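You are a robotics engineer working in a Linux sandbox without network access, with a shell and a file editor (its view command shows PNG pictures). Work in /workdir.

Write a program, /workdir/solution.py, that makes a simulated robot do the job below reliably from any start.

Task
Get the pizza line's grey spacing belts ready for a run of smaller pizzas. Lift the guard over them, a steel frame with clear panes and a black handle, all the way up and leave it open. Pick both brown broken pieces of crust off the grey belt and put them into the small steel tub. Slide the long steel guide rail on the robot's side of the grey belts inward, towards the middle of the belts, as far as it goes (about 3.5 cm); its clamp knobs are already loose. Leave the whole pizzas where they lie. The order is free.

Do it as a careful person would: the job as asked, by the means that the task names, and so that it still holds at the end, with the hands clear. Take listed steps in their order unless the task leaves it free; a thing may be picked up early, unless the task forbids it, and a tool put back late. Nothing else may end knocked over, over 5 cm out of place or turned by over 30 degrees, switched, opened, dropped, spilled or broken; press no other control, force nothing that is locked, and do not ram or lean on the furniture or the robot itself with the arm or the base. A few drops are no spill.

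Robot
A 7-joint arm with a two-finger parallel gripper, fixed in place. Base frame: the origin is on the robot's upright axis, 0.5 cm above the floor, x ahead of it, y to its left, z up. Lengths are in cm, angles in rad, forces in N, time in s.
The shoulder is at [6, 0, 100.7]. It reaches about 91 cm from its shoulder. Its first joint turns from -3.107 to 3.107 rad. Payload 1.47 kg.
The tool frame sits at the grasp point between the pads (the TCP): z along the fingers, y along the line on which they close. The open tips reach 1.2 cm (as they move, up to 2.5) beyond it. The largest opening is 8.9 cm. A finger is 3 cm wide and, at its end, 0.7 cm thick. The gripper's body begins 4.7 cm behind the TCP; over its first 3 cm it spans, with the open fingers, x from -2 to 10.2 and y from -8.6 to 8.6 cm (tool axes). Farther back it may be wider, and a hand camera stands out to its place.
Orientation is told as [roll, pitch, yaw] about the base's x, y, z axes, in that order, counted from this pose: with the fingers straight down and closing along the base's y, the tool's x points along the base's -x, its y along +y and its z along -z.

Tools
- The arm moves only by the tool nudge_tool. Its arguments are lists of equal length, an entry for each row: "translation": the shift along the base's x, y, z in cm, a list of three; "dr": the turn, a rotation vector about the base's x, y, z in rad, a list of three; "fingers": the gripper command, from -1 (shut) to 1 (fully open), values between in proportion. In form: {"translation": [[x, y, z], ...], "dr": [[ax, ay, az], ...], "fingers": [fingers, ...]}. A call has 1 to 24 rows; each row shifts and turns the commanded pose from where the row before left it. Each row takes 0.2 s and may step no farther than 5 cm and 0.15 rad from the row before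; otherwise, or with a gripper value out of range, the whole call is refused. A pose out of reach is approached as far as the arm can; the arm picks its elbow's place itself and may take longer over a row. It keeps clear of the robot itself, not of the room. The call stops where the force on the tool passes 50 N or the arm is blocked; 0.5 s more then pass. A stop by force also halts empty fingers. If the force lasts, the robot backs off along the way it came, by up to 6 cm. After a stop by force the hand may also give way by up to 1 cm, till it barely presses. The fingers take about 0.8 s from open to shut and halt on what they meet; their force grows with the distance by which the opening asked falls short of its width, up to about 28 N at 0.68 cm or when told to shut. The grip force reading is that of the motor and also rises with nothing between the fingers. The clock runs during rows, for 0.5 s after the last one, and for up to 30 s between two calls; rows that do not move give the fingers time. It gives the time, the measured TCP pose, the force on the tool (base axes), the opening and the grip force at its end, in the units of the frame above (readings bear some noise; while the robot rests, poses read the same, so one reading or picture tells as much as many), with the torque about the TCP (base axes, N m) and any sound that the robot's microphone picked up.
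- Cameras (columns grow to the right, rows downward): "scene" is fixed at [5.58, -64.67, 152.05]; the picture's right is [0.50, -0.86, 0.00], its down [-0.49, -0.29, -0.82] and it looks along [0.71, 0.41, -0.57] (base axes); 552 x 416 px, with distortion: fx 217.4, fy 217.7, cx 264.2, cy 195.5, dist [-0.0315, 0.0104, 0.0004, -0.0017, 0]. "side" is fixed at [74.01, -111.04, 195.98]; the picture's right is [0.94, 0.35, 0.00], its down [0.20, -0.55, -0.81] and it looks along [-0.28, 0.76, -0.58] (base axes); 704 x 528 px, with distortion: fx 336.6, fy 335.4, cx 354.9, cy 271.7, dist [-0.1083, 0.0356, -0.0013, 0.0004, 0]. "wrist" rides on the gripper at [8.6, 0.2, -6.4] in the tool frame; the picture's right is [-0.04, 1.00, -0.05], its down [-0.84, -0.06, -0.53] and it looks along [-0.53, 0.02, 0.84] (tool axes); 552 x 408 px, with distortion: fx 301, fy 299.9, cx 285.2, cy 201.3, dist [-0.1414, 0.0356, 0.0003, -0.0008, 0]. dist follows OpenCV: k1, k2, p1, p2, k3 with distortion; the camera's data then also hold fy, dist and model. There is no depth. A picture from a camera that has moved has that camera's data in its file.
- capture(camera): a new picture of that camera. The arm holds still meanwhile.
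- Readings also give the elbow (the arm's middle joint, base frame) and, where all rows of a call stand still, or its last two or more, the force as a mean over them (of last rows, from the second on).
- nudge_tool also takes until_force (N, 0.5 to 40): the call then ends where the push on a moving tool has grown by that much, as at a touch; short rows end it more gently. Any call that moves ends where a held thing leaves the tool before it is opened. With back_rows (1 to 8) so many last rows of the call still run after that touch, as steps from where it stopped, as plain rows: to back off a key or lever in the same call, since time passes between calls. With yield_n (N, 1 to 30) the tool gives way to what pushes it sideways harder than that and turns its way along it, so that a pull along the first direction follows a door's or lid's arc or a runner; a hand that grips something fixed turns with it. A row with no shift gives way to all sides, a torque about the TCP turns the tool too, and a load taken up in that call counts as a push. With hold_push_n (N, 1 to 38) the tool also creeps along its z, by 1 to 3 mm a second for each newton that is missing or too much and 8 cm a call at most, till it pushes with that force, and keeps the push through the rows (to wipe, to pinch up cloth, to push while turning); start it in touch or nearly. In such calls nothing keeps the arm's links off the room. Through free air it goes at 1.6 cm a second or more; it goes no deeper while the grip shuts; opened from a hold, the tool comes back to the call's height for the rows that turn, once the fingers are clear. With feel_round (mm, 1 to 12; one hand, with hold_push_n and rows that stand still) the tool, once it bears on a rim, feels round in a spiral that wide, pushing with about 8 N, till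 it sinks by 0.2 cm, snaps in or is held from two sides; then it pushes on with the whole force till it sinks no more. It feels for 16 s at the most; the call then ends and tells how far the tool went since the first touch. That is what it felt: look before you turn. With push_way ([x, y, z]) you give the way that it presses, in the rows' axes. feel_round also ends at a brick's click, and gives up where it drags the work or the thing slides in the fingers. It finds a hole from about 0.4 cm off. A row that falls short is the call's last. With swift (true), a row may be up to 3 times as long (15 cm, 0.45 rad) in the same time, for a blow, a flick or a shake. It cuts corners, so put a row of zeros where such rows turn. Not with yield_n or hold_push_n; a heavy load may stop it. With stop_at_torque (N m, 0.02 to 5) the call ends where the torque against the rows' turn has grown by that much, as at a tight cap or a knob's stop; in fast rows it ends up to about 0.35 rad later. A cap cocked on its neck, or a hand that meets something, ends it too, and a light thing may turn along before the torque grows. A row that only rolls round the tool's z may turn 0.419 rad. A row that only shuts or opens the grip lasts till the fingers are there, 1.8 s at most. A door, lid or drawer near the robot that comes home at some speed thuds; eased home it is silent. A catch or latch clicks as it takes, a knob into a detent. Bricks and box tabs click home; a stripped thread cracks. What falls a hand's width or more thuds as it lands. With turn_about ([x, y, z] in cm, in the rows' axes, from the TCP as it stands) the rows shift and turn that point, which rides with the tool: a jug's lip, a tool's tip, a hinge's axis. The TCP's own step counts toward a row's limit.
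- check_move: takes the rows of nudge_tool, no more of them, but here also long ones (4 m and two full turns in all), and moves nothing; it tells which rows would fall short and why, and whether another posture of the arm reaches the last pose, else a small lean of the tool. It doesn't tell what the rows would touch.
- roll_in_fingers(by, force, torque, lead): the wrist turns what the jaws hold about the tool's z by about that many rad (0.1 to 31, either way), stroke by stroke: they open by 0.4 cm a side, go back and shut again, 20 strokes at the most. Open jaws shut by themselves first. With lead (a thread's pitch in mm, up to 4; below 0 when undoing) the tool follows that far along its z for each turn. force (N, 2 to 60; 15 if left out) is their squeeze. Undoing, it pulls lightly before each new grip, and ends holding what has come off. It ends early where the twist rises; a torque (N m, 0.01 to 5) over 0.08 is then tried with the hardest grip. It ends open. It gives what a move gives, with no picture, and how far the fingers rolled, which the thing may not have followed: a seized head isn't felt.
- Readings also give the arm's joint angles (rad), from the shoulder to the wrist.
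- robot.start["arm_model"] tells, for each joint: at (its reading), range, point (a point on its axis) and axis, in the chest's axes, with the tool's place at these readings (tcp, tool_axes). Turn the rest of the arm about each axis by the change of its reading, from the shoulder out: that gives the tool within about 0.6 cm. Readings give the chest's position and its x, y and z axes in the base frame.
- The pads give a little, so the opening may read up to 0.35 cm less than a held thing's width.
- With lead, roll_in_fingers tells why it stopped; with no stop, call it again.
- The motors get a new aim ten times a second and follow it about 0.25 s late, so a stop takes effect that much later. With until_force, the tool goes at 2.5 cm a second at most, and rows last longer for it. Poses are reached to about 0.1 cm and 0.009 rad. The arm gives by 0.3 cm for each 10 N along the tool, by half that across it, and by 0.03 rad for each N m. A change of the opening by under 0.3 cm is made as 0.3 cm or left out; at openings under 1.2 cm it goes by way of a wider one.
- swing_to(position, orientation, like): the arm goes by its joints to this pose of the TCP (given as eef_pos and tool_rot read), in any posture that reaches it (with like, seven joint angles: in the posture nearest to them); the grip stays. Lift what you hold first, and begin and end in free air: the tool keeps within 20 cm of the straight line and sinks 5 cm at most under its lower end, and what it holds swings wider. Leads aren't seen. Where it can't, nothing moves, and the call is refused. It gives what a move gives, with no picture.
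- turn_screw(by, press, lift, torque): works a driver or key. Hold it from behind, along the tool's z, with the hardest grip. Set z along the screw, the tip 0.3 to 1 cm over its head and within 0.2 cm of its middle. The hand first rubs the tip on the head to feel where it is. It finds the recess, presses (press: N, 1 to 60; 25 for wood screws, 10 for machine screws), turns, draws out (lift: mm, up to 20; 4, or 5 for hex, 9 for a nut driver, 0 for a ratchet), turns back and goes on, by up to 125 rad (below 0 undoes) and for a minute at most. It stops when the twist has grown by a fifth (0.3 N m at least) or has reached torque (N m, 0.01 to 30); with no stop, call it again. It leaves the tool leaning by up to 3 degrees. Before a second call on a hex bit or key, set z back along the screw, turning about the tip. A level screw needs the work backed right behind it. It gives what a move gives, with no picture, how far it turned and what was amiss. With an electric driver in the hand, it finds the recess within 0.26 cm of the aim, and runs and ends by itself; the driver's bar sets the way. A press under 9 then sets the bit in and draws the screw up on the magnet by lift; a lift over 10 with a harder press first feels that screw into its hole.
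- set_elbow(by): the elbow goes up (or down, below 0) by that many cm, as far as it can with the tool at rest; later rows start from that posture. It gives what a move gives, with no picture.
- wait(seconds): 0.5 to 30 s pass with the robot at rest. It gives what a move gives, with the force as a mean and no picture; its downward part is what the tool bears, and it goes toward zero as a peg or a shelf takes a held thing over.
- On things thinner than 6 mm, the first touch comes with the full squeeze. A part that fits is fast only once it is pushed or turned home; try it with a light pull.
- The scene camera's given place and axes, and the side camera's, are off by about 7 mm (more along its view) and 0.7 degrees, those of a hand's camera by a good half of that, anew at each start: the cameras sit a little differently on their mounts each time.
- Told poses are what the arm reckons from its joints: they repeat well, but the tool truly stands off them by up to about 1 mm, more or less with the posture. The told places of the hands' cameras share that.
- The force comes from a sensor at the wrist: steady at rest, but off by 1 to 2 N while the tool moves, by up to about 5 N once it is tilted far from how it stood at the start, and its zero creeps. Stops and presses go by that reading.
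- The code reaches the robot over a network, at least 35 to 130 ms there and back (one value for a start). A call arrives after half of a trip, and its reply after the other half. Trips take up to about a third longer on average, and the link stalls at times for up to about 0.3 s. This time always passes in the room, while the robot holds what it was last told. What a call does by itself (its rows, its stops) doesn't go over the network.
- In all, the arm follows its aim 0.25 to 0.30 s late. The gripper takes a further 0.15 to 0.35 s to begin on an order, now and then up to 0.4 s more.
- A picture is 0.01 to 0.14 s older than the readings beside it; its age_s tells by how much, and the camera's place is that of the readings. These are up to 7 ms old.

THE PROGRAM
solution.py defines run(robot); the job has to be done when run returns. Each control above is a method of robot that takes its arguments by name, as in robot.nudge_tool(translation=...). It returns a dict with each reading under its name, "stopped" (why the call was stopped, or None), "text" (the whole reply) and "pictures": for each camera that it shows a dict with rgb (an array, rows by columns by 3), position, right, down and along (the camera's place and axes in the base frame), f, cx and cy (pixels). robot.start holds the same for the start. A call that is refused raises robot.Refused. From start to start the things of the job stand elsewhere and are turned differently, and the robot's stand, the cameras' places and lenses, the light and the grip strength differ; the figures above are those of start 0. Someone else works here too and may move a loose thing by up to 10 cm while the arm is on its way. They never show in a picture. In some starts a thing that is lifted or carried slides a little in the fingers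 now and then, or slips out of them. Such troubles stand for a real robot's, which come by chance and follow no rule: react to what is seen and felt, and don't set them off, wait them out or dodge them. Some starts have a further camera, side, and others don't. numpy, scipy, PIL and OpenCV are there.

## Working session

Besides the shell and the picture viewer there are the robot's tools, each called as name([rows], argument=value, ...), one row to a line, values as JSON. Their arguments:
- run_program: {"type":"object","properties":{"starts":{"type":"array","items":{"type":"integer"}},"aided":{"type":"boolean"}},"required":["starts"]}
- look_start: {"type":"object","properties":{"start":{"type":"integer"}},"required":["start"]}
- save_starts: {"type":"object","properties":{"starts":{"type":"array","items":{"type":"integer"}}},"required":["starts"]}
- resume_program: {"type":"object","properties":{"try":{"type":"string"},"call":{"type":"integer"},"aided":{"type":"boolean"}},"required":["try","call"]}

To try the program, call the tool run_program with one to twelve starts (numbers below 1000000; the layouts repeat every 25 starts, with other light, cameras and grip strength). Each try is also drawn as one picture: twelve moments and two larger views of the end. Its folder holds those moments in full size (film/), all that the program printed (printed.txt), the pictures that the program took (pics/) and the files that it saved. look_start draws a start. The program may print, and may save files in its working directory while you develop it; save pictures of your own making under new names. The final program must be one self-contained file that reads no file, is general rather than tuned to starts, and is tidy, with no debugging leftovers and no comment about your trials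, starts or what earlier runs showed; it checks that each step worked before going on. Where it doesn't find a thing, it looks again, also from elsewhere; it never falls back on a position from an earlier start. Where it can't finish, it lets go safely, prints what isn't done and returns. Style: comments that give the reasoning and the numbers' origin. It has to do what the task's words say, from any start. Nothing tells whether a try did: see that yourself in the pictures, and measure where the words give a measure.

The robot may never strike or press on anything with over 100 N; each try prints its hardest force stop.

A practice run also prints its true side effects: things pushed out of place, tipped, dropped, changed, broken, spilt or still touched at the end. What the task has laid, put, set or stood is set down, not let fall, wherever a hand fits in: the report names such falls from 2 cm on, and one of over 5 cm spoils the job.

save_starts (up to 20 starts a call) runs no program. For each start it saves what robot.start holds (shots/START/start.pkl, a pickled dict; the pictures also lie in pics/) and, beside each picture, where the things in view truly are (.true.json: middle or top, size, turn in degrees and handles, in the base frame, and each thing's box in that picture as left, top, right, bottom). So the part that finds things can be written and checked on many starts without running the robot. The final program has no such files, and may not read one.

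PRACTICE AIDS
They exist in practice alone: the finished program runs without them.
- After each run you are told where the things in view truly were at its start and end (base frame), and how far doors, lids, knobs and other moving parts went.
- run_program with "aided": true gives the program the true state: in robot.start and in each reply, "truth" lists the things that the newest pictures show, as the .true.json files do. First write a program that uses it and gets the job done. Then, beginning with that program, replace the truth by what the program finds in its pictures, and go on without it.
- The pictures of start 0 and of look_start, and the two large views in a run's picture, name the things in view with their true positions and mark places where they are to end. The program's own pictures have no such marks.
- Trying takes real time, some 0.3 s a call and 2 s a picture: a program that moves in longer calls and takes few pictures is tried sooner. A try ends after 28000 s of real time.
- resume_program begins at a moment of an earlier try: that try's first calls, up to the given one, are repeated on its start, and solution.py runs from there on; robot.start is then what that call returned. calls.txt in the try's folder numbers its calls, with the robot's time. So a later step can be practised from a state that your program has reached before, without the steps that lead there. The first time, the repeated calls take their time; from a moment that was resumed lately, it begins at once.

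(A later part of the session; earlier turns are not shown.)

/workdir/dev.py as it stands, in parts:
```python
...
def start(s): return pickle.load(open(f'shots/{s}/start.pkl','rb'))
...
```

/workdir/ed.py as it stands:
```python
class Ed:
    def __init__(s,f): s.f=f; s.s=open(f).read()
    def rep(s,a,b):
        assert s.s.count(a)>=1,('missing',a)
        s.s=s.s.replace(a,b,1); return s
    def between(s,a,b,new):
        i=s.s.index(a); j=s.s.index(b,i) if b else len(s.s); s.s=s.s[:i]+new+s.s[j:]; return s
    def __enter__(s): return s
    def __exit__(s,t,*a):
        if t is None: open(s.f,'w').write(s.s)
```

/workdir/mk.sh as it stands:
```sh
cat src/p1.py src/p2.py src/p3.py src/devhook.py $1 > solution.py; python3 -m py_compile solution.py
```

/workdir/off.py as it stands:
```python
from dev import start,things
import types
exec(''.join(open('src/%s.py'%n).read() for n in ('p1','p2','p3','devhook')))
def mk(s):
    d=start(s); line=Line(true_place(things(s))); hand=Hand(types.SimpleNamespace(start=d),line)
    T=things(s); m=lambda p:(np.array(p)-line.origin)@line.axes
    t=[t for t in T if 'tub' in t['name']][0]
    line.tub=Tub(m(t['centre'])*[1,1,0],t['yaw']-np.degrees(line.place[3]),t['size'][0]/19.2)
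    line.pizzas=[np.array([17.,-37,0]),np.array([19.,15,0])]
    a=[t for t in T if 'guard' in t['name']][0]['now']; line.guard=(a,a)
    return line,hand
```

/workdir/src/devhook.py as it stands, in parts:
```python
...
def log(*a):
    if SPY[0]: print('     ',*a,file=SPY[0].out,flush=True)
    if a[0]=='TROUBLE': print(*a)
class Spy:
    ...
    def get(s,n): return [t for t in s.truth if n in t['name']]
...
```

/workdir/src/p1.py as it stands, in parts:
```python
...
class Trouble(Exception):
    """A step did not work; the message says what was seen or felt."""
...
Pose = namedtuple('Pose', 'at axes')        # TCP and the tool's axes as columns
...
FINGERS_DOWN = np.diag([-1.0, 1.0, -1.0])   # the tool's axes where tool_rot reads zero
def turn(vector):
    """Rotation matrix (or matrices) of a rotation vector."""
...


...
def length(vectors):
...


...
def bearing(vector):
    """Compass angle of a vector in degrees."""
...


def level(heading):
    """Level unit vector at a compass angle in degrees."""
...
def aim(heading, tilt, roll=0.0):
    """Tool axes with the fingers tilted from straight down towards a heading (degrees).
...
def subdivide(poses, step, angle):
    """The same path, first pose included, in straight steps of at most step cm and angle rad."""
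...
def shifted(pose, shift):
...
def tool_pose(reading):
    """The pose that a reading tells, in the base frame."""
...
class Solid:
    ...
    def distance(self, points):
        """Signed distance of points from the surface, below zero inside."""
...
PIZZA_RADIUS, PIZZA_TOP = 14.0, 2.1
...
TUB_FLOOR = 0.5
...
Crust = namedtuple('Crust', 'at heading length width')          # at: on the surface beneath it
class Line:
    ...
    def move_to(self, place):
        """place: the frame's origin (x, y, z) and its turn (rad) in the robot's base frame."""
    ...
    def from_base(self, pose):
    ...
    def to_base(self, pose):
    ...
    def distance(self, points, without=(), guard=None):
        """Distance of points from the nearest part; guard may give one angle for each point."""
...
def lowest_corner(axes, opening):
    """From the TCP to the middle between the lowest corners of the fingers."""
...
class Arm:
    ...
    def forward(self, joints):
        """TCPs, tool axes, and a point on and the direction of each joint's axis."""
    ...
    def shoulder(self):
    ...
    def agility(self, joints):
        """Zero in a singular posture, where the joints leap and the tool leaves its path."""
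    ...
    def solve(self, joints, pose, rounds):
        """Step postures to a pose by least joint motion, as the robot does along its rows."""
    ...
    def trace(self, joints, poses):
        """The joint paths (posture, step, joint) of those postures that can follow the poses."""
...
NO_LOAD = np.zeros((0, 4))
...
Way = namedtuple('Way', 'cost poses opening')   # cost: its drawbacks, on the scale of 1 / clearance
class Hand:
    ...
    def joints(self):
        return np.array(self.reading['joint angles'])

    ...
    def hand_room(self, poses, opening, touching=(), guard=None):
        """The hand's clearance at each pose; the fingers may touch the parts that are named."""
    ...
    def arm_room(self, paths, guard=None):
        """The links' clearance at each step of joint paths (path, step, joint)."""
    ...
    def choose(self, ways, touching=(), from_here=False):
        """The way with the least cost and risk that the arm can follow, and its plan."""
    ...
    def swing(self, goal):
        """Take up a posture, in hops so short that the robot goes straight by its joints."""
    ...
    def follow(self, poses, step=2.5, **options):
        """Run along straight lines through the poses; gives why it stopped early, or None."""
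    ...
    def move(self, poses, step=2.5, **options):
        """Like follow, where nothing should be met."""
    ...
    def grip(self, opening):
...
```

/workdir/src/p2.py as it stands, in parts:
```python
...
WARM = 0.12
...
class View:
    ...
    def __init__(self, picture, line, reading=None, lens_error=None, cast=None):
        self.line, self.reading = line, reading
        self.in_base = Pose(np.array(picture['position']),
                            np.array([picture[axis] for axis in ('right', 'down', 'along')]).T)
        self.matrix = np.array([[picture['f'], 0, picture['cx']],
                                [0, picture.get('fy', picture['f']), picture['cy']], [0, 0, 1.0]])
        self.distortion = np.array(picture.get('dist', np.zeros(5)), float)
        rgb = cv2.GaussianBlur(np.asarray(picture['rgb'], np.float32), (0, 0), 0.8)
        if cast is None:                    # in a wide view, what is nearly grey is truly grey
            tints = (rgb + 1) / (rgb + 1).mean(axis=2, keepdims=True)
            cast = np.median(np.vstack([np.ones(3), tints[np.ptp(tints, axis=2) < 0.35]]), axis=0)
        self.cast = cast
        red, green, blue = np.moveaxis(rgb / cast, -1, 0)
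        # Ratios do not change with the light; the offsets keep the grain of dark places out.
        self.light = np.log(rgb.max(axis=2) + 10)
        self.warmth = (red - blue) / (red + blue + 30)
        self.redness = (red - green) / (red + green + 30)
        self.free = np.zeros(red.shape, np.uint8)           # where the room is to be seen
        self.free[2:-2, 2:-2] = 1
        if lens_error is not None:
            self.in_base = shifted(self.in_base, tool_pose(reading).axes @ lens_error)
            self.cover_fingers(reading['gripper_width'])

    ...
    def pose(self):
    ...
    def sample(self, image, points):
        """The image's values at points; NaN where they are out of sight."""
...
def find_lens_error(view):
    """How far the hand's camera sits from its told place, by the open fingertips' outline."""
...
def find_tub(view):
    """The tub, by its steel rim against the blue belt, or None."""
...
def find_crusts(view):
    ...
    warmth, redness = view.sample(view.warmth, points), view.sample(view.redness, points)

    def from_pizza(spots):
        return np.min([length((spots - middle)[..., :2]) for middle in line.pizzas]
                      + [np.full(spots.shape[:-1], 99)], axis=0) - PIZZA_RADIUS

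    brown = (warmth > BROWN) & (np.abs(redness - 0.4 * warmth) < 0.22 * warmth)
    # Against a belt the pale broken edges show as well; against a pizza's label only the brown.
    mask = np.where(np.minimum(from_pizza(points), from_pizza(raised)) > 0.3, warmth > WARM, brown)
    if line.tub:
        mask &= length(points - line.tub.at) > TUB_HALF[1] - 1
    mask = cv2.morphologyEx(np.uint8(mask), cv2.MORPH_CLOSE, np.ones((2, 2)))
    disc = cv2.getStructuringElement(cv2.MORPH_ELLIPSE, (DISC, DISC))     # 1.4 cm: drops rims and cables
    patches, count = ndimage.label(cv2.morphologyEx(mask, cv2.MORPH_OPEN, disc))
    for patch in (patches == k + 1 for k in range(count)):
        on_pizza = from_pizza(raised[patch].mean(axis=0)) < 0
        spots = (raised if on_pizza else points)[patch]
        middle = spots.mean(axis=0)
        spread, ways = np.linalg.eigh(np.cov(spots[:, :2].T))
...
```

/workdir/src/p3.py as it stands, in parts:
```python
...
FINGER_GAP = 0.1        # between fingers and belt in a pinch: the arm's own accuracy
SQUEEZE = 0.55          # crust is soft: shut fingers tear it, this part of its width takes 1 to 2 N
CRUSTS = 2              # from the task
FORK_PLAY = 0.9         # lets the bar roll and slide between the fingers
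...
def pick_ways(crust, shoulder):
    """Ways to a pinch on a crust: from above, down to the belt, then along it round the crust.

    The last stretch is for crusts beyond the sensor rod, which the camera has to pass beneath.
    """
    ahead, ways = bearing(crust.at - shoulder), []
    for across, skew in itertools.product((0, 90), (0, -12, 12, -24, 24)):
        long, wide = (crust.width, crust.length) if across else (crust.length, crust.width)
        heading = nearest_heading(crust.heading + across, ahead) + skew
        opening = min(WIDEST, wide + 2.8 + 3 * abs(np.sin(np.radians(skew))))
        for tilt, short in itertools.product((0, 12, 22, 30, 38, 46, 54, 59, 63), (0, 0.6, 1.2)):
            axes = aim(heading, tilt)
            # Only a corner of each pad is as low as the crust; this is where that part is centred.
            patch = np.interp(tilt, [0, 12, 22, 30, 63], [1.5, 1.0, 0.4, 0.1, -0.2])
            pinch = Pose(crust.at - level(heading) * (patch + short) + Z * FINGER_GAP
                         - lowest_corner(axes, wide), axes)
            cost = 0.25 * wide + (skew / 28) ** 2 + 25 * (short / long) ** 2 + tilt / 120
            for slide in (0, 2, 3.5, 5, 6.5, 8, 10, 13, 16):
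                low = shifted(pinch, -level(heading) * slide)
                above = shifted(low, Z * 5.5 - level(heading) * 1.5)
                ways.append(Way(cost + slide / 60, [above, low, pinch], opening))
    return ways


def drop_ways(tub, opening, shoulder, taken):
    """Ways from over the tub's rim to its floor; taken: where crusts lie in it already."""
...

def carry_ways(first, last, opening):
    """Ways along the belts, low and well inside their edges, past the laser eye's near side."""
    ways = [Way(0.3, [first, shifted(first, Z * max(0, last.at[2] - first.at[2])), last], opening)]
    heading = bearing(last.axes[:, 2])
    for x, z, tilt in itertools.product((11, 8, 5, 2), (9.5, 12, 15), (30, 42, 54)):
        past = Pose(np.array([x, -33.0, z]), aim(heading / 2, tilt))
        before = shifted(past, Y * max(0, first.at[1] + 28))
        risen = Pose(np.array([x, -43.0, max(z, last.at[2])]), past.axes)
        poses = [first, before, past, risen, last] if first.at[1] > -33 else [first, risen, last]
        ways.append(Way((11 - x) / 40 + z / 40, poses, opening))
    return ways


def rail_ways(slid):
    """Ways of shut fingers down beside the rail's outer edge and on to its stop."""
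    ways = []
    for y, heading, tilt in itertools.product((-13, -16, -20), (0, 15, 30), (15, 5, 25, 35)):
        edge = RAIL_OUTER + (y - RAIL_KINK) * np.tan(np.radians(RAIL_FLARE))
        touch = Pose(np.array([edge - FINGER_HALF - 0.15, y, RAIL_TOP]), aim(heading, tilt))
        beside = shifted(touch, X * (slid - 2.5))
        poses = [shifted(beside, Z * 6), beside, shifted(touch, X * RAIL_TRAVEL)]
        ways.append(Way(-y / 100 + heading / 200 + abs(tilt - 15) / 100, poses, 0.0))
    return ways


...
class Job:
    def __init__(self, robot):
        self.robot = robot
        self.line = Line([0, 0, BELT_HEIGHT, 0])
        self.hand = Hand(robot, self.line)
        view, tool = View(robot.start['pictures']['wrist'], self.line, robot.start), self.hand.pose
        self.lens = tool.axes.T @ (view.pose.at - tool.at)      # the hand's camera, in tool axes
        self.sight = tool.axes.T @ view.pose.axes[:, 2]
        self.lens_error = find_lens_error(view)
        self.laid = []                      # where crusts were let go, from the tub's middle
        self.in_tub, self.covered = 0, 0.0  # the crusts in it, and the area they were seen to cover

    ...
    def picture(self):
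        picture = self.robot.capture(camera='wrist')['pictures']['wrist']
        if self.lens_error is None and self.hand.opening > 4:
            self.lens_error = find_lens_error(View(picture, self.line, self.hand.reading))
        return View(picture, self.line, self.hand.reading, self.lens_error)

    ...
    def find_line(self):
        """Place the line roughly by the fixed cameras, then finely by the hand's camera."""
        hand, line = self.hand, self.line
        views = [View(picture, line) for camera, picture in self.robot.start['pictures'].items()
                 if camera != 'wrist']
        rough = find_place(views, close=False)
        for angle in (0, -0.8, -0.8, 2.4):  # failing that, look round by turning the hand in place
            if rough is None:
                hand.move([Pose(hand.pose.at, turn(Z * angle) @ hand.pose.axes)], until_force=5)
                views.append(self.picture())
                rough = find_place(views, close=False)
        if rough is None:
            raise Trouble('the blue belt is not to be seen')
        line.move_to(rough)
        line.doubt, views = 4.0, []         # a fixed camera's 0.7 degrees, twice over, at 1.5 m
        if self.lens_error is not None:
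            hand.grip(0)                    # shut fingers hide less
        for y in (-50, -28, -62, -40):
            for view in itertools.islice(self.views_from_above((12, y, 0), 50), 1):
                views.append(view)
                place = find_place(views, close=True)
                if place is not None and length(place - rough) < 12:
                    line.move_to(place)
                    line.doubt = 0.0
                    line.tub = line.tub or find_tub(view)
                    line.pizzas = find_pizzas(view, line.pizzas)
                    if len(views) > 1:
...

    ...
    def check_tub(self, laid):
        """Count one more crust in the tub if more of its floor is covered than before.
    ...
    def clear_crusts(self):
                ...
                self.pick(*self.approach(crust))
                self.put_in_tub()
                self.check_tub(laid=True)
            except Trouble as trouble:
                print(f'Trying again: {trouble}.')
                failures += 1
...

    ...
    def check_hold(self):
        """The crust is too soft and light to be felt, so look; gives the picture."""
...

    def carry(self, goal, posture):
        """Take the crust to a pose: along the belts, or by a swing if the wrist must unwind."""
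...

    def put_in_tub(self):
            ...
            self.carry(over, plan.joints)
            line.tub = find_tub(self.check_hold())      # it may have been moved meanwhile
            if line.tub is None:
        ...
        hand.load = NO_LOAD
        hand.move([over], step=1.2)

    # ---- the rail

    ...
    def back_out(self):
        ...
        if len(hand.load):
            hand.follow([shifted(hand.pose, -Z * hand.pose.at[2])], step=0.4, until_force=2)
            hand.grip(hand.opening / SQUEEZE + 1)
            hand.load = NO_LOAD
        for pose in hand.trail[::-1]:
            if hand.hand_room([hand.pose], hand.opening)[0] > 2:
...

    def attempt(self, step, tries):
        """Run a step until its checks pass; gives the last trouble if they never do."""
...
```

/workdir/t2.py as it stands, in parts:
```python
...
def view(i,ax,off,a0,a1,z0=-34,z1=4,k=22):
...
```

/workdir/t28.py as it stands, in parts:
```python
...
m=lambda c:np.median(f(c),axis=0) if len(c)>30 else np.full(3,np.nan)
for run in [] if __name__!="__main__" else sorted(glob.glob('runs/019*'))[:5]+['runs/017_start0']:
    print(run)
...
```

```bash
cd /workdir && python3 - <<'E'
from ed import Ed
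with Ed('src/p2.py') as e:
    e.rep('''    if line.tub:
        mask &=''','''    # Only the wrapped pizza lies under the way to the tub; the bare one is brown by itself.
    mask &= clear | (points[..., 1] < -12)
    if line.tub:
        mask &=''')
    e.rep("    mask = np.where(np.minimum(from_pizza(points), from_pizza(raised)) > 0.3, warmth > WARM, brown)\n","    clear = np.minimum(from_pizza(points), from_pizza(raised)) > 0.3\n    mask = np.where(clear, warmth > WARM, brown)\n")
with Ed('src/p3.py') as e:
    e.between("def carry_ways(","def rail_ways(",'''def carry_ways(first, last, opening):
    """Ways along the belts, low and well inside their edges, past the laser eye's near side."""
    ways = [Way(0.4, [first, shifted(first, Z * max(0, last.at[2] - first.at[2])), last], opening)]
    for x, z, tilt in itertools.product((11, 8, 5, 2), (8, 9.5, 12, 15), (30, 42, 54)):
        axes = aim(bearing(last.axes[:, 2]) / 2, tilt)
        corners = [(max(first.at[1] - 5, -33), z), (-33, z), (min(last.at[1] + 24, -33), z),
                   (last.at[1] + 17, max(z, last.at[2]))]
        poses = [Pose(np.array([x, y, z]), axes) for y, z in corners if y < first.at[1]]
        ways.append(Way((11 - x) / 15 + z / 30, [first, *poses, last], opening))
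    return ways


def nearer_ways(first, opening):
    """Ways to set a crust down again on the near part of the grey belt, which is open above."""
    ways = []
    for x, y in itertools.product((9, 10.5, 12), (-17, -14, -11)):
        over = Pose(np.array([x, y, first.at[2]]), first.axes)
        ways.append(Way(x / 20, [first, over, shifted(over, -Z * LIFT)], opening))
    return ways


''')
    e.rep("above = shifted(low, Z * 5.5 - level","above = shifted(low, Z * LIFT - level")
    e.rep("CRUSTS = 2 ","LIFT = 5.5              # takes a crust well clear of a pizza's top\nCRUSTS = 2 ")
    e.rep("self.lens_error = find_lens_error(view)\n","self.lens_error, self.cast = find_lens_error(view), None\n")
    e.rep("self.hand.reading, self.lens_error)","self.hand.reading, self.lens_error, self.cast)")
    e.rep("                    line.doubt = 0.0\n","                    line.doubt, self.cast = 0.0, view.cast\n")
    e.rep('''                self.put_in_tub()
                self.check_tub(laid=True)
''','''                if self.put_in_tub():
                    self.check_tub(laid=True)
''')
    e.between("    def carry(self","            line.tub = find_tub(self.check_hold())",'''    def carry(self, goal):
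        """Take the crust to a pose along the belts; False if the arm's posture does not allow it."""
        hand = self.hand
        way, _ = hand.choose(carry_ways(hand.pose, goal, hand.opening), from_here=True)
        log('carry', way and way.poses[1].at)
        if way:
            hand.move(way.poses[1:], step=2.0)
        return way is not None

    def set_down_nearer(self):
        """Under the sensor rod the wrist may be too twisted to go on; a new grip undoes that."""
        hand = self.hand
        if hand.pose.at[0] < 13 or hand.pose.at[1] < -25:
            return False
        opening = hand.opening / SQUEEZE + 1
        way, _ = hand.choose(nearer_ways(hand.pose, opening), ('belts',), from_here=True)
        log('nearer', way and way.poses[1].at)
        if way:
            hand.move(way.poses[1:2], step=1.5)
            self.set_down()
            hand.move(way.poses[1:2], step=1.2)
        return way is not None

    def set_down(self):
        hand = self.hand
        hand.follow([shifted(hand.pose, -Z * hand.pose.at[2])], step=0.25, until_force=2)
        hand.grip(hand.opening / SQUEEZE + 1)
        hand.load = NO_LOAD

    def put_in_tub(self):
        """Lay the held crust on the tub's floor; False if it had to be set down for a new grip."""
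        hand, line = self.hand, self.line
        opening = hand.opening / SQUEEZE + 1
        for _ in range(4):
            tub, taken = line.tub, [line.tub.at + spot for spot in self.laid]
            way, plan = hand.choose(drop_ways(tub, opening, hand.arm.shoulder(), taken), ('belts',))
            if way is None:
                raise Trouble('the tub is out of reach')
            over, low = way.poses
            log('drop', way.cost, low.at - line.tub.at, np.degrees(np.arccos(-low.axes[2, 2])), plan.room)
            carried = self.carry(over)
            if not carried and self.set_down_nearer():
                return False
            if not carried or not hand.plan(subdivide(way.poses, 1, 1), from_here=True):
                log('SWING with load', carried)
                hand.swing(plan.joints)
''')
    e.between("            hand.follow([shifted(hand.pose, -Z * hand.pose.at[2])], step=0.4","        for pose in hand.trail","            self.set_down()\n")
E
cat > fake.py <<'E'
# kinematic stand-in for robot and vision, to look for dead ends in the crust logic
import off,sys,itertools,io,contextlib
from off import *
from multiprocessing import Pool
class Fake:
    class Refused(Exception): pass
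    def __init__(s,n):
        s.line,s.h=mk(n); s.line.guard=(52,52); s.start=dict(start(n)); s.r=dict(s.start); s.held=None; s.intub=0; s.maxz=0; s.minx=99
    def ret(s,q,w=None,stopped=None):
        at,ax,_,_=s.h.arm.forward(q[None]); P=s.line.to_base(Pose(at[0],ax[0]))
        s.r=dict(s.r,eef_pos=P.at,tool_rot=Rotation.from_matrix(P.axes@FINGERS_DOWN).as_euler('xyz'),stopped=stopped); s.r['joint angles']=q
        if w is not None: s.r['gripper_width']=w
        if s.held: s.maxz=max(s.maxz,at[0,2]); s.minx=min(s.minx,at[0,0])
        s.h.reading=s.r; return s.r
    def swing_to(s,like,**k): return s.ret(np.array(like))
    def ground(s,p): return PIZZA_TOP if any(length((p-m)[:2])<14 for m in s.line.pizzas) else TUB_FLOOR if length((p-s.line.tub.at)[:2])<7 else 0
    def nudge_tool(s,translation,dr,fingers,until_force=None):
        P=s.line.to_base(s.h.pose); q=s.h.joints[None]; w=4.45*(fingers[-1]+1); w0=s.r['gripper_width']; stop=None
        for t,r in zip(translation,dr):
            P=Pose(P.at+t,turn(r)@P.axes); L=s.line.from_base(P); q,ok=s.h.arm.solve(q,L,10); tip=L.at+lowest_corner(L.axes,w)
            if until_force and tip[2]<s.ground(tip) and t[2]<-.05: stop='touch'; break
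        if w<w0-.2:
            c=[c for c in s.crusts if length((c.at-tip)[:2])<3.2]
            if c: s.held=c[0]; s.rel=c[0].heading-bearing(L.axes[:,0]); s.crusts=[k for k in s.crusts if k is not c[0]]
        if w>w0+.2 and s.held:
            if s.ground(tip)==TUB_FLOOR: s.intub+=1
            else: s.crusts.append(s.held._replace(at=np.r_[tip[:2],s.ground(tip)],heading=s.rel+bearing(L.axes[:,0])))
            s.held=None
        return s.ret(q[0],w,stop)
    def capture(s,camera):
        p=s.start['pictures']['wrist']; T0,T=tool_pose(s.start),tool_pose(s.r); R=T.axes@T0.axes.T
        return dict(pictures=dict(wrist=dict(p,position=T.at+R@(np.array(p['position'])-T0.at),**{k:R@p[k] for k in('right','down','along')})))
C0=[Crust(np.array([12.1,-10.9,0]),5,6.6,2.8),Crust(np.array([23,-12.8,0]),25,4.9,3)]
def trial(n,crusts=C0,tub=(0,0)):
    f=Fake(n); f.line.tub=f.line.tub._replace(at=f.line.tub.at+[*tub,0]); f.crusts=[c._replace(at=np.r_[c.at[:2],f.ground(c.at)]) for c in crusts]; out=[]
    vis=lambda v,P:~np.isnan(v.sample(v.light,P))
    ring=np.array([level(a) for a in range(0,360,30)])
    off.find_lens_error=lambda v:np.zeros(3); off.find_pizzas=lambda v,k:k
    off.find_tub=lambda v:f.line.tub if vis(v,f.line.tub.at+ring*10+Z*7.5).mean()>.5 else None
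    off.find_crusts=lambda v:[c for c in f.crusts if vis(v,c.at+ring*2).all() and v.line.distance(np.linspace(c.at+Z*.65,v.pose.at,60)[:-5],('belts','crust','pizza')).min()>.4]
    off.holds_crust=lambda v:f.held is not None; off.crust_area=lambda v:14*f.intub
    off.log=lambda *a:out.append({'felt':lambda:'pick%.0f'%a[5],'drop':lambda:'drop%.0f'%a[3],'carry':lambda:'NOCARRY' if a[1] is None else 'carry%.0f,%.0f'%(a[1][0],a[1][2])}.get(a[0],lambda:' '.join(map(str,a)))())
    job=Job(f); job.line.move_to(f.line.place); job.line.guard=(52,52); job.line.pizzas=f.line.pizzas; job.line.tub=f.line.tub; t=time.process_time()
    f.ret(job.hand.plan([Pose(np.array([-12.,-30,35]),aim(0,45))]).joints); job.hand.reading=f.r; job.hand.aimed=tool_pose(f.r)
    b=io.StringIO()
    with contextlib.redirect_stdout(b): tr=job.attempt(job.clear_crusts,1)
    return '%s %2d z%.0f x%.0f %.0fs '%('ok  ' if f.intub==len(crusts) else 'FAIL',n,f.maxz,f.minx,time.process_time()-t)+' '.join(out)+' '+' '.join(sorted(set(b.getvalue().replace('Trying again','!').split('\n'))))
if __name__=='__main__':
    with Pool(2) as p: print('\n'.join(p.map(trial,range(25))))
E
sh mk.sh; OMP_NUM_THREADS=1 python3 -W ignore fake.py | cut -c1-220
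```

```text
ok    0 z14 x9 8s pick30 drop36 carry11,10 let go [-0.01  0.    0.03] 1.54 pick63 drop30 carry11,10 let go [-0.01  0.   -0.71] 1.6500000000000001 TROUBLE 0 of 2 are seen in the tub 
ok    1 z14 x9 8s pick30 drop24 carry11,10 let go [-0.01 -0.    0.03] 1.54 pick63 drop36 carry11,10 let go [-0.01 -0.01  0.03] 1.6500000000000001 TROUBLE 0 of 2 are seen in the tub 
ok    2 z14 x9 8s pick30 drop18 carry9,14 let go [-0.01 -0.    0.03] 1.54 pick63 drop24 carry11,10 let go [-0.01 -0.    0.03] 1.6500000000000001 TROUBLE 0 of 2 are seen in the tub 
ok    3 z15 x9 8s pick30 drop24 carry11,15 let go [-0.01 -0.    0.03] 1.54 pick63 drop18 carry11,10 let go [-0.02  0.    0.03] 1.6500000000000001 TROUBLE 0 of 2 are seen in the tub 
ok    4 z14 x9 8s pick30 drop18 carry9,14 let go [-0.01 -0.    0.03] 1.54 pick63 drop24 carry11,10 let go [-0.01  0.    0.03] 1.6500000000000001 TROUBLE 0 of 2 are seen in the tub 
ok    5 z15 x9 8s pick30 drop10 carry11,15 let go [-0.01 -0.    0.03] 1.54 pick63 drop24 carry11,10 let go [-0.01 -0.    0.03] 1.6500000000000001 TROUBLE 0 of 2 are seen in the tub 
ok    6 z15 x8 7s pick30 drop18 carry11,15 let go [-0.01 -0.    0.03] 1.54 pick63 drop18 carry11,10 let go [-0.   -0.    0.03] 1.6500000000000001 TROUBLE 0 of 2 are seen in the tub 
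ok    7 z14 x7 19s pick12 drop10 carry11,10 let go [-0.02  0.    0.02] 1.54 pick63 drop10 NOCARRY nearer None SWING with load False pick22 drop10 carry11,10 let go [-0.02  0.    0.02] 1.6500000000000001 TROUBLE 1 of 2 ar
ok    8 z14 x9 8s pick30 drop36 carry11,10 let go [-0.01 -0.    0.03] 1.54 pick63 drop30 carry11,10 let go [-0.01  0.   -0.7 ] 1.6500000000000001 TROUBLE 0 of 2 are seen in the tub 
ok    9 z14 x3 8s pick30 drop24 carry11,10 let go [-0.01 -0.    0.03] 1.54 pick63 drop10 carry11,10 let go [-0.01 -0.    0.03] 1.6500000000000001 TROUBLE 0 of 2 are seen in the tub 
ok   10 z14 x7 7s pick30 drop18 carry9,14 let go [-0.01 -0.01  0.03] 1.54 pick63 drop24 carry11,10 let go [-0.   -0.    0.03] 1.6500000000000001 TROUBLE 0 of 2 are seen in the tub 
ok   11 z41 x5 11s pick12 drop24 carry11,10 let go [-0.02 -0.    0.03] 1.54 pick63 drop24 NOCARRY nearer None SWING with load False let go [-0.    0.    0.03] 1.6500000000000001 TROUBLE 0 of 2 are seen in the tub 
ok   12 z35 x7 10s pick12 drop10 carry11,15 let go [-0.01 -0.    0.03] 1.54 pick63 drop10 NOCARRY nearer None SWING with load False let go [-0.    0.    0.03] 1.6500000000000001 TROUBLE 0 of 2 are seen in the tub 
ok   13 z14 x7 9s pick12 drop24 carry11,10 let go [-0.02 -0.    0.03] 1.54 pick63 drop30 carry11,12 let go [-0.01 -0.   -0.7 ] 1.6500000000000001 TROUBLE 0 of 2 are seen in the tub 
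ok   14 z15 x9 7s pick30 drop18 carry11,15 let go [-0.01 -0.    0.03] 1.54 pick63 drop18 carry11,10 let go [-0.01 -0.    0.03] 1.6500000000000001 TROUBLE 0 of 2 are seen in the tub 
ok   15 z14 x2 7s pick30 drop24 carry11,10 let go [-0.01 -0.    0.03] 1.54 pick63 drop18 carry11,10 let go [-0.01  0.    0.03] 1.6500000000000001 TROUBLE 0 of 2 are seen in the tub 
ok   16 z14 x9 8s pick30 drop24 carry11,10 let go [-0.01 -0.    0.03] 1.54 pick63 drop24 carry11,10 let go [-0.01 -0.01  0.03] 1.6500000000000001 TROUBLE 0 of 2 are seen in the tub 
ok   17 z15 x9 7s pick30 drop18 carry11,15 let go [-0.01 -0.    0.03] 1.54 pick63 drop36 carry11,10 let go [-0.01 -0.01  0.03] 1.6500000000000001 TROUBLE 0 of 2 are seen in the tub 
ok   18 z15 x9 7s pick30 drop10 carry11,15 let go [-0.01 -0.01  0.03] 1.54 pick63 drop24 carry11,10 let go [-0.01 -0.    0.03] 1.6500000000000001 TROUBLE 0 of 2 are seen in the tub 
ok   19 z15 x5 10s picknan drop10 carry6,14 let go [-0.01 -0.    0.03] 1.54 pick63 drop10 carry11,15 let go [-0.   -0.    0.03] 1.6500000000000001 TROUBLE 0 of 2 are seen in the tub 
ok   20 z14 x7 7s pick12 drop18 carry11,10 let go [-0.01 -0.    0.03] 1.54 pick63 drop10 carry11,10 let go [-0.01  0.    0.03] 1.6500000000000001 TROUBLE 0 of 2 are seen in the tub 
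ok   21 z14 x7 16s pick12 drop24 carry7,14 let go [-0.01 -0.    0.03] 1.54 pick63 drop18 NOCARRY nearer None SWING with load False pick22 drop18 carry9,14 let go [-0.01 -0.    0.03] 1.6500000000000001 TROUBLE 1 of 2 are 
ok   22 z14 x9 7s pick30 drop30 carry11,10 let go [-0.01 -0.   -0.7 ] 1.54 pick63 drop30 carry11,10 let go [-0.01  0.   -0.71] 1.6500000000000001 TROUBLE 0 of 2 are seen in the tub 
ok   23 z15 x9 7s pick30 drop36 carry11,15 let go [-0.01 -0.    0.03] 1.54 pick63 drop36 carry11,10 let go [-0.02  0.    0.03] 1.6500000000000001 TROUBLE 0 of 2 are seen in the tub 
ok   24 z15 x7 8s pick30 drop10 carry11,15 let go [-0.01 -0.    0.03] 1.54 pick63 drop24 carry11,10 let go [-0.01 -0.01  0.03] 1.6500000000000001 TROUBLE 0 of 2 are seen in the tub 
```

```bash
cd /workdir && python3 - <<'E'
from ed import Ed
with Ed('src/p3.py') as e:
    e.rep("        hand.move([over], step=1.2)\n","        hand.move([over], step=1.2)\n        return True\n")
    e.rep("ways = [Way(0.4, [first","ways = [Way(1.8, [first")
    e.rep("(11 - x) / 15 + z / 30","(11 - x) / 8 + z / 8")
E
sed -i "s/'drop':lambda/'let go':lambda:'|','drop':lambda/" fake.py
cat > t31.py <<'E'
from fake import *
def dbg(self):
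    h=self.hand; print(h.pose.at,bearing(h.pose.axes[:,2]),h.joints)
    for w in nearer_ways(h.pose,4):
        P=subdivide(w.poses,1,.06); tr=h.arm.trace(h.joints[None],P)
        print(w.poses[1].at,'hand %.1f'%h.hand_room(P,4,('belts',)).min(),len(tr) and (h.arm_room(tr).min().round(1),h.arm.agility(tr[0]).min().round(2),tr[0,-1]))
    raise SystemExit
Job.set_down_nearer=dbg
for n in (7,11,12):
    try:
        contextlib.redirect_stdout=lambda b:contextlib.nullcontext(); trial(n)
    except SystemExit: pass
E
OMP_NUM_THREADS=1 python3 -W ignore t31.py
```

```text
[ 15.95 -16.09   7.96] 24.983133850715205 [-0.06  0.46 -0.34  1.71  2.31  0.17 -2.21]
[  9.   -17.     7.96] hand -2.4 (np.float64(4.0), np.float64(0.15), array([ 0.11,  0.35, -0.51,  2.01,  2.71,  0.32, -2.61]))
[  9.   -14.     7.96] hand -2.4 (np.float64(4.0), np.float64(0.15), array([ 0.19,  0.4 , -0.55,  1.96,  2.78,  0.29, -2.61]))
[  9.   -11.     7.96] hand -2.1 (np.float64(4.0), np.float64(0.15), array([ 0.28,  0.45, -0.59,  1.89,  2.83,  0.25, -2.6 ]))
[ 10.5  -17.     7.96] hand -2.2 (np.float64(4.0), np.float64(0.15), array([ 0.08,  0.39, -0.49,  1.96,  2.66,  0.32, -2.55]))
[ 10.5  -14.     7.96] hand -2.3 (np.float64(4.0), np.float64(0.15), array([ 0.16,  0.44, -0.52,  1.9 ,  2.73,  0.28, -2.56]))
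[ 10.5  -11.     7.96] hand -2.0 (np.float64(4.0), np.float64(0.15), array([ 0.23,  0.49, -0.56,  1.84,  2.78,  0.24, -2.55]))
[ 12.   -17.     7.96] hand -0.7 (np.float64(4.0), np.float64(0.15), array([ 0.05,  0.43, -0.47,  1.9 ,  2.62,  0.31, -2.5 ]))
[ 12.   -14.     7.96] hand -1.2 (np.float64(4.0), np.float64(0.15), array([ 0.12,  0.48, -0.5 ,  1.85,  2.68,  0.27, -2.5 ]))
[ 12.   -11.     7.96] hand -1.6 (np.float64(4.0), np.float64(0.15), array([ 0.19,  0.53, -0.54,  1.78,  2.73,  0.24, -2.49]))
[ 17.31 -15.45   7.96] 25.002703806448714 [-0.75  0.65  0.39  1.37 -2.75 -0.1   2.47]
[  9.   -17.     7.96] hand -2.4 (np.float64(4.0), np.float64(0.16), array([-1.08,  0.49,  0.74,  1.87, -2.96,  0.2 ,  2.62]))
[  9.   -14.     7.96] hand -2.4 (np.float64(4.0), np.float64(0.15), array([-0.91,  0.49,  0.61,  1.83, -2.89,  0.2 ,  2.62]))
[  9.   -11.     7.96] hand -2.1 (np.float64(4.0), np.float64(0.14), array([-0.74,  0.49,  0.48,  1.79, -2.81,  0.2 ,  2.6 ]))
[ 10.5  -17.     7.96] hand -2.2 (np.float64(4.0), np.float64(0.16), array([-1.05,  0.54,  0.71,  1.8 , -2.95,  0.17,  2.59]))
[ 10.5  -14.     7.96] hand -2.3 (np.float64(4.0), np.float64(0.15), array([-0.89,  0.53,  0.59,  1.77, -2.88,  0.18,  2.59]))
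[ 10.5  -11.     7.96] hand -2.0 (np.float64(4.0), np.float64(0.14), array([-0.73,  0.53,  0.46,  1.72, -2.8 ,  0.18,  2.58]))
[ 12.   -17.     7.96] hand -0.7 (np.float64(4.0), np.float64(0.16), array([-1.02,  0.58,  0.68,  1.74, -2.94,  0.15,  2.56]))
[ 12.   -14.     7.96] hand -1.2 (np.float64(4.0), np.float64(0.15), array([-0.87,  0.57,  0.56,  1.7 , -2.87,  0.15,  2.57]))
[ 12.   -11.     7.96] hand -1.6 (np.float64(4.0), np.float64(0.14), array([-0.71,  0.58,  0.44,  1.65, -2.8 ,  0.15,  2.56]))
[ 15.95 -16.09   7.96] 24.98674284927885 [ 0.04  0.44 -0.51  1.75  2.3   0.17 -2.14]
[  9.   -17.     7.96] hand -2.4 (np.float64(4.0), np.float64(0.15), array([ 0.25,  0.35, -0.7 ,  2.04,  2.72,  0.3 , -2.55]))
[  9.   -14.     7.96] hand -2.4 (np.float64(4.0), np.float64(0.15), array([ 0.33,  0.4 , -0.74,  1.98,  2.77,  0.27, -2.53]))
[  9.   -11.     7.96] hand -2.1 (np.float64(4.0), np.float64(0.15), array([ 0.4 ,  0.47, -0.77,  1.92,  2.81,  0.24, -2.5 ]))
[ 10.5  -17.     7.96] hand -2.2 (np.float64(4.0), np.float64(0.16), array([ 0.21,  0.39, -0.68,  1.99,  2.67,  0.3 , -2.49]))
[ 10.5  -14.     7.96] hand -2.3 (np.float64(4.0), np.float64(0.15), array([ 0.28,  0.44, -0.7 ,  1.93,  2.72,  0.27, -2.47]))
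[ 10.5  -11.     7.96] hand -2.0 (np.float64(4.0), np.float64(0.15), array([ 0.34,  0.51, -0.73,  1.86,  2.76,  0.23, -2.44]))
[ 12.   -17.     7.96] hand -0.7 (np.float64(4.0), np.float64(0.16), array([ 0.17,  0.43, -0.65,  1.94,  2.62,  0.3 , -2.43]))
[ 12.   -14.     7.96] hand -1.2 (np.float64(4.0), np.float64(0.15), array([ 0.23,  0.48, -0.67,  1.88,  2.67,  0.27, -2.42]))
[ 12.   -11.     7.96] hand -1.6 (np.float64(4.0), np.float64(0.15), array([ 0.29,  0.54, -0.69,  1.81,  2.7 ,  0.23, -2.38]))
```

```bash
cd /workdir && python3 - <<'E'
from ed import Ed
with Ed('src/p3.py') as e:
    e.between("    for x, y in itertools.product((9, 10.5, 12)","    return ways\n\n\ndef rail_ways",'''    for x, y, tilt in itertools.product((10, 12), (-16, -13), (50, 42, 34)):
        axes = aim(bearing(first.axes[:, 2]), tilt)
        low = Pose(np.array([x, y, FINGER_GAP]) - lowest_corner(axes, opening), axes)
        ways.append(Way(x / 20 - tilt / 100, [first, shifted(low, Z * LIFT), low], opening))
''')
E
sh mk.sh; OMP_NUM_THREADS=1 python3 -W ignore fake.py | cut -c1-200
```

```text
ok    0 z14 x9 6s pick30 drop36 carry11,10 | pick63 drop30 carry11,10 | 
ok    1 z14 x9 6s pick30 drop24 carry11,10 | pick63 drop36 carry11,10 | 
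ok    2 z14 x9 6s pick30 drop18 carry11,10 | pick63 drop24 carry11,10 | 
ok    3 z14 x9 6s pick30 drop24 carry11,10 | pick63 drop18 carry11,10 | 
ok    4 z14 x9 6s pick30 drop18 carry11,10 | pick63 drop24 carry11,10 | 
ok    5 z14 x9 6s pick30 drop10 carry11,10 | pick63 drop24 carry11,10 | 
ok    6 z14 x8 5s pick30 drop18 carry11,10 | pick63 drop18 carry11,10 | 
ok    7 z14 x7 10s pick12 drop10 carry11,10 | pick63 drop10 NOCARRY nearer [  9.95 -16.03   8.37] pick12 drop10 carry11,10 | 
ok    8 z14 x9 6s pick30 drop36 carry11,10 | pick63 drop30 carry11,10 | 
ok    9 z14 x3 7s pick30 drop24 carry11,10 | pick63 drop10 carry11,10 | 
ok   10 z14 x7 6s pick30 drop18 carry11,10 | pick63 drop24 carry11,10 | 
ok   11 z14 x6 10s pick12 drop24 carry11,10 | pick63 drop24 NOCARRY nearer [ 11.6  -16.19   8.34] pick12 drop24 carry11,10 | 
ok   12 z14 x7 10s pick12 drop10 carry11,12 | pick63 drop10 NOCARRY nearer [  9.95 -16.03   8.37] pick12 drop10 carry11,12 | 
ok   13 z14 x7 7s pick12 drop24 carry11,10 | pick63 drop30 carry11,12 | 
ok   14 z14 x9 6s pick30 drop18 carry11,10 | pick63 drop18 carry11,10 | 
ok   15 z14 x2 6s pick30 drop24 carry11,10 | pick63 drop18 carry11,10 | 
ok   16 z14 x9 6s pick30 drop24 carry11,10 | pick63 drop24 carry11,10 | 
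ok   17 z14 x9 6s pick30 drop18 carry11,10 | pick63 drop36 carry11,10 | 
ok   18 z14 x9 6s pick30 drop10 carry11,10 | pick63 drop24 carry11,10 | 
ok   19 z15 x5 8s picknan drop10 carry8,8 | pick63 drop10 carry11,15 | 
ok   20 z14 x7 6s pick12 drop18 carry11,10 | pick63 drop10 carry11,10 | 
ok   21 z14 x7 9s pick12 drop24 carry11,10 | pick63 drop18 NOCARRY nearer [  9.95 -16.03   8.37] pick12 drop18 carry11,10 | 
ok   22 z14 x9 6s pick30 drop30 carry11,10 | pick63 drop30 carry11,10 | 
ok   23 z14 x9 6s pick30 drop36 carry11,10 | pick63 drop36 carry11,8 | 
ok   24 z14 x7 6s pick30 drop10 carry11,10 | pick63 drop24 carry11,10 | 
```

```bash
cd /workdir && cat > t32.py <<'E'
# where can a crust be picked / the tub be served
from off import *
from multiprocessing import Pool
import sys
def one(a):
    s,x,y=a; line,hand=mk(s); line.guard=(52,52); line.pizzas=[np.array([16.8,-36.8,0]),np.array([19.3,14.2,0])]
    z=PIZZA_TOP if length(np.array([x,y,0])-line.pizzas[0])<14 else 0
    c=Crust(np.array([x,y,z]),25,4.9,3); t=time.process_time()
    w,p=hand.choose(pick_ways(c,hand.arm.shoulder()),('pizza' if z else 'belts',))
    return '%3.0f'%np.degrees(np.arccos(-w.poses[0].axes[2,2]*.99999)) if w else '  -'
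if __name__=='__main__':
    xs=range(5,34,3); ys=range(-3,-34,-4)
    with Pool(2) as p:
        for s in map(int,sys.argv[1:]):
            print(s,' ',*['%3d'%x for x in xs])
            for y in ys: print('%4d'%y,*p.map(one,[(s,x,y) for x in xs]),flush=True)
E
OMP_NUM_THREADS=1 timeout 570 python3 -W ignore t32.py 0 12 3
```

```text
0     5   8  11  14  17  20  23  26  29  32
  -3   -   -   -  59  63  54   -   -   -   -
  -7   -  22  30  46  54  59  63   -   -   -
 -11   -  22  30  46  59  59  63   -   -   -
 -15  12  22  30  46  54  59  63  63   -   -
 -19  12  22  30  38   -   -   -   -   -   -
 -23   0  38   -   -  54   -   -   -   -   -
 -27   0  30  46  54  63  63   -   -   -   -
 -31  12  30  38  54  59  63  63  63  63   -
12     5   8  11  14  17  20  23  26  29  32
  -3   -  38  38  54  63  63  63  59  54  59
  -7   -   0  30  46  54  63  63  63  63  63
 -11   0  12  30  12  59  63  63  63  63  63
 -15  12  12  12  12  54  63  63  63  63  63
 -19  12  12  30  38  30  38   -   -   -   -
 -23   0   0   0  46  54   -   -   -   -   -
 -27   0  30  46  54  63  63   -   -   -   -
 -31  12  30  38  54  59  63  63  59  59   -
3     5   8  11  14  17  20  23  26  29  32
  -3   -   -  38  54  63  59  54  59  63   -
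  -7   -  22  30  46  54  63  63  63  63   -
 -11   0  12  30  46  59  63  63  63  63  63
 -15  12  12  12  12  54  59  63  63  63  63
 -19  12  12  30  38  38   -   -   -   -   -
 -23   0   0   0   -  54   -   -   -   -   -
 -27   0  30  46  54  63  63   -   -   -   -
 -31  12  30  38  54  59  63  63  59  59   -
```

```bash
cd /workdir && python3 - <<'E'
from ed import Ed
with Ed('src/devhook.py') as e:
    e.rep("    if a[0]=='TROUBLE': print(*a)","""    if a[0] in('TROUBLE','nearer','SWING with load'): print(*a)
    if a[0]=='felt' and min(length(a[-1].at-[12.1,-10.9,0]),length(a[-1].at-[23,-12.8,0]))>1.3: print('picked at',a[-1].at)""")
E
sh mk.sh
```

```text
(no output)
```

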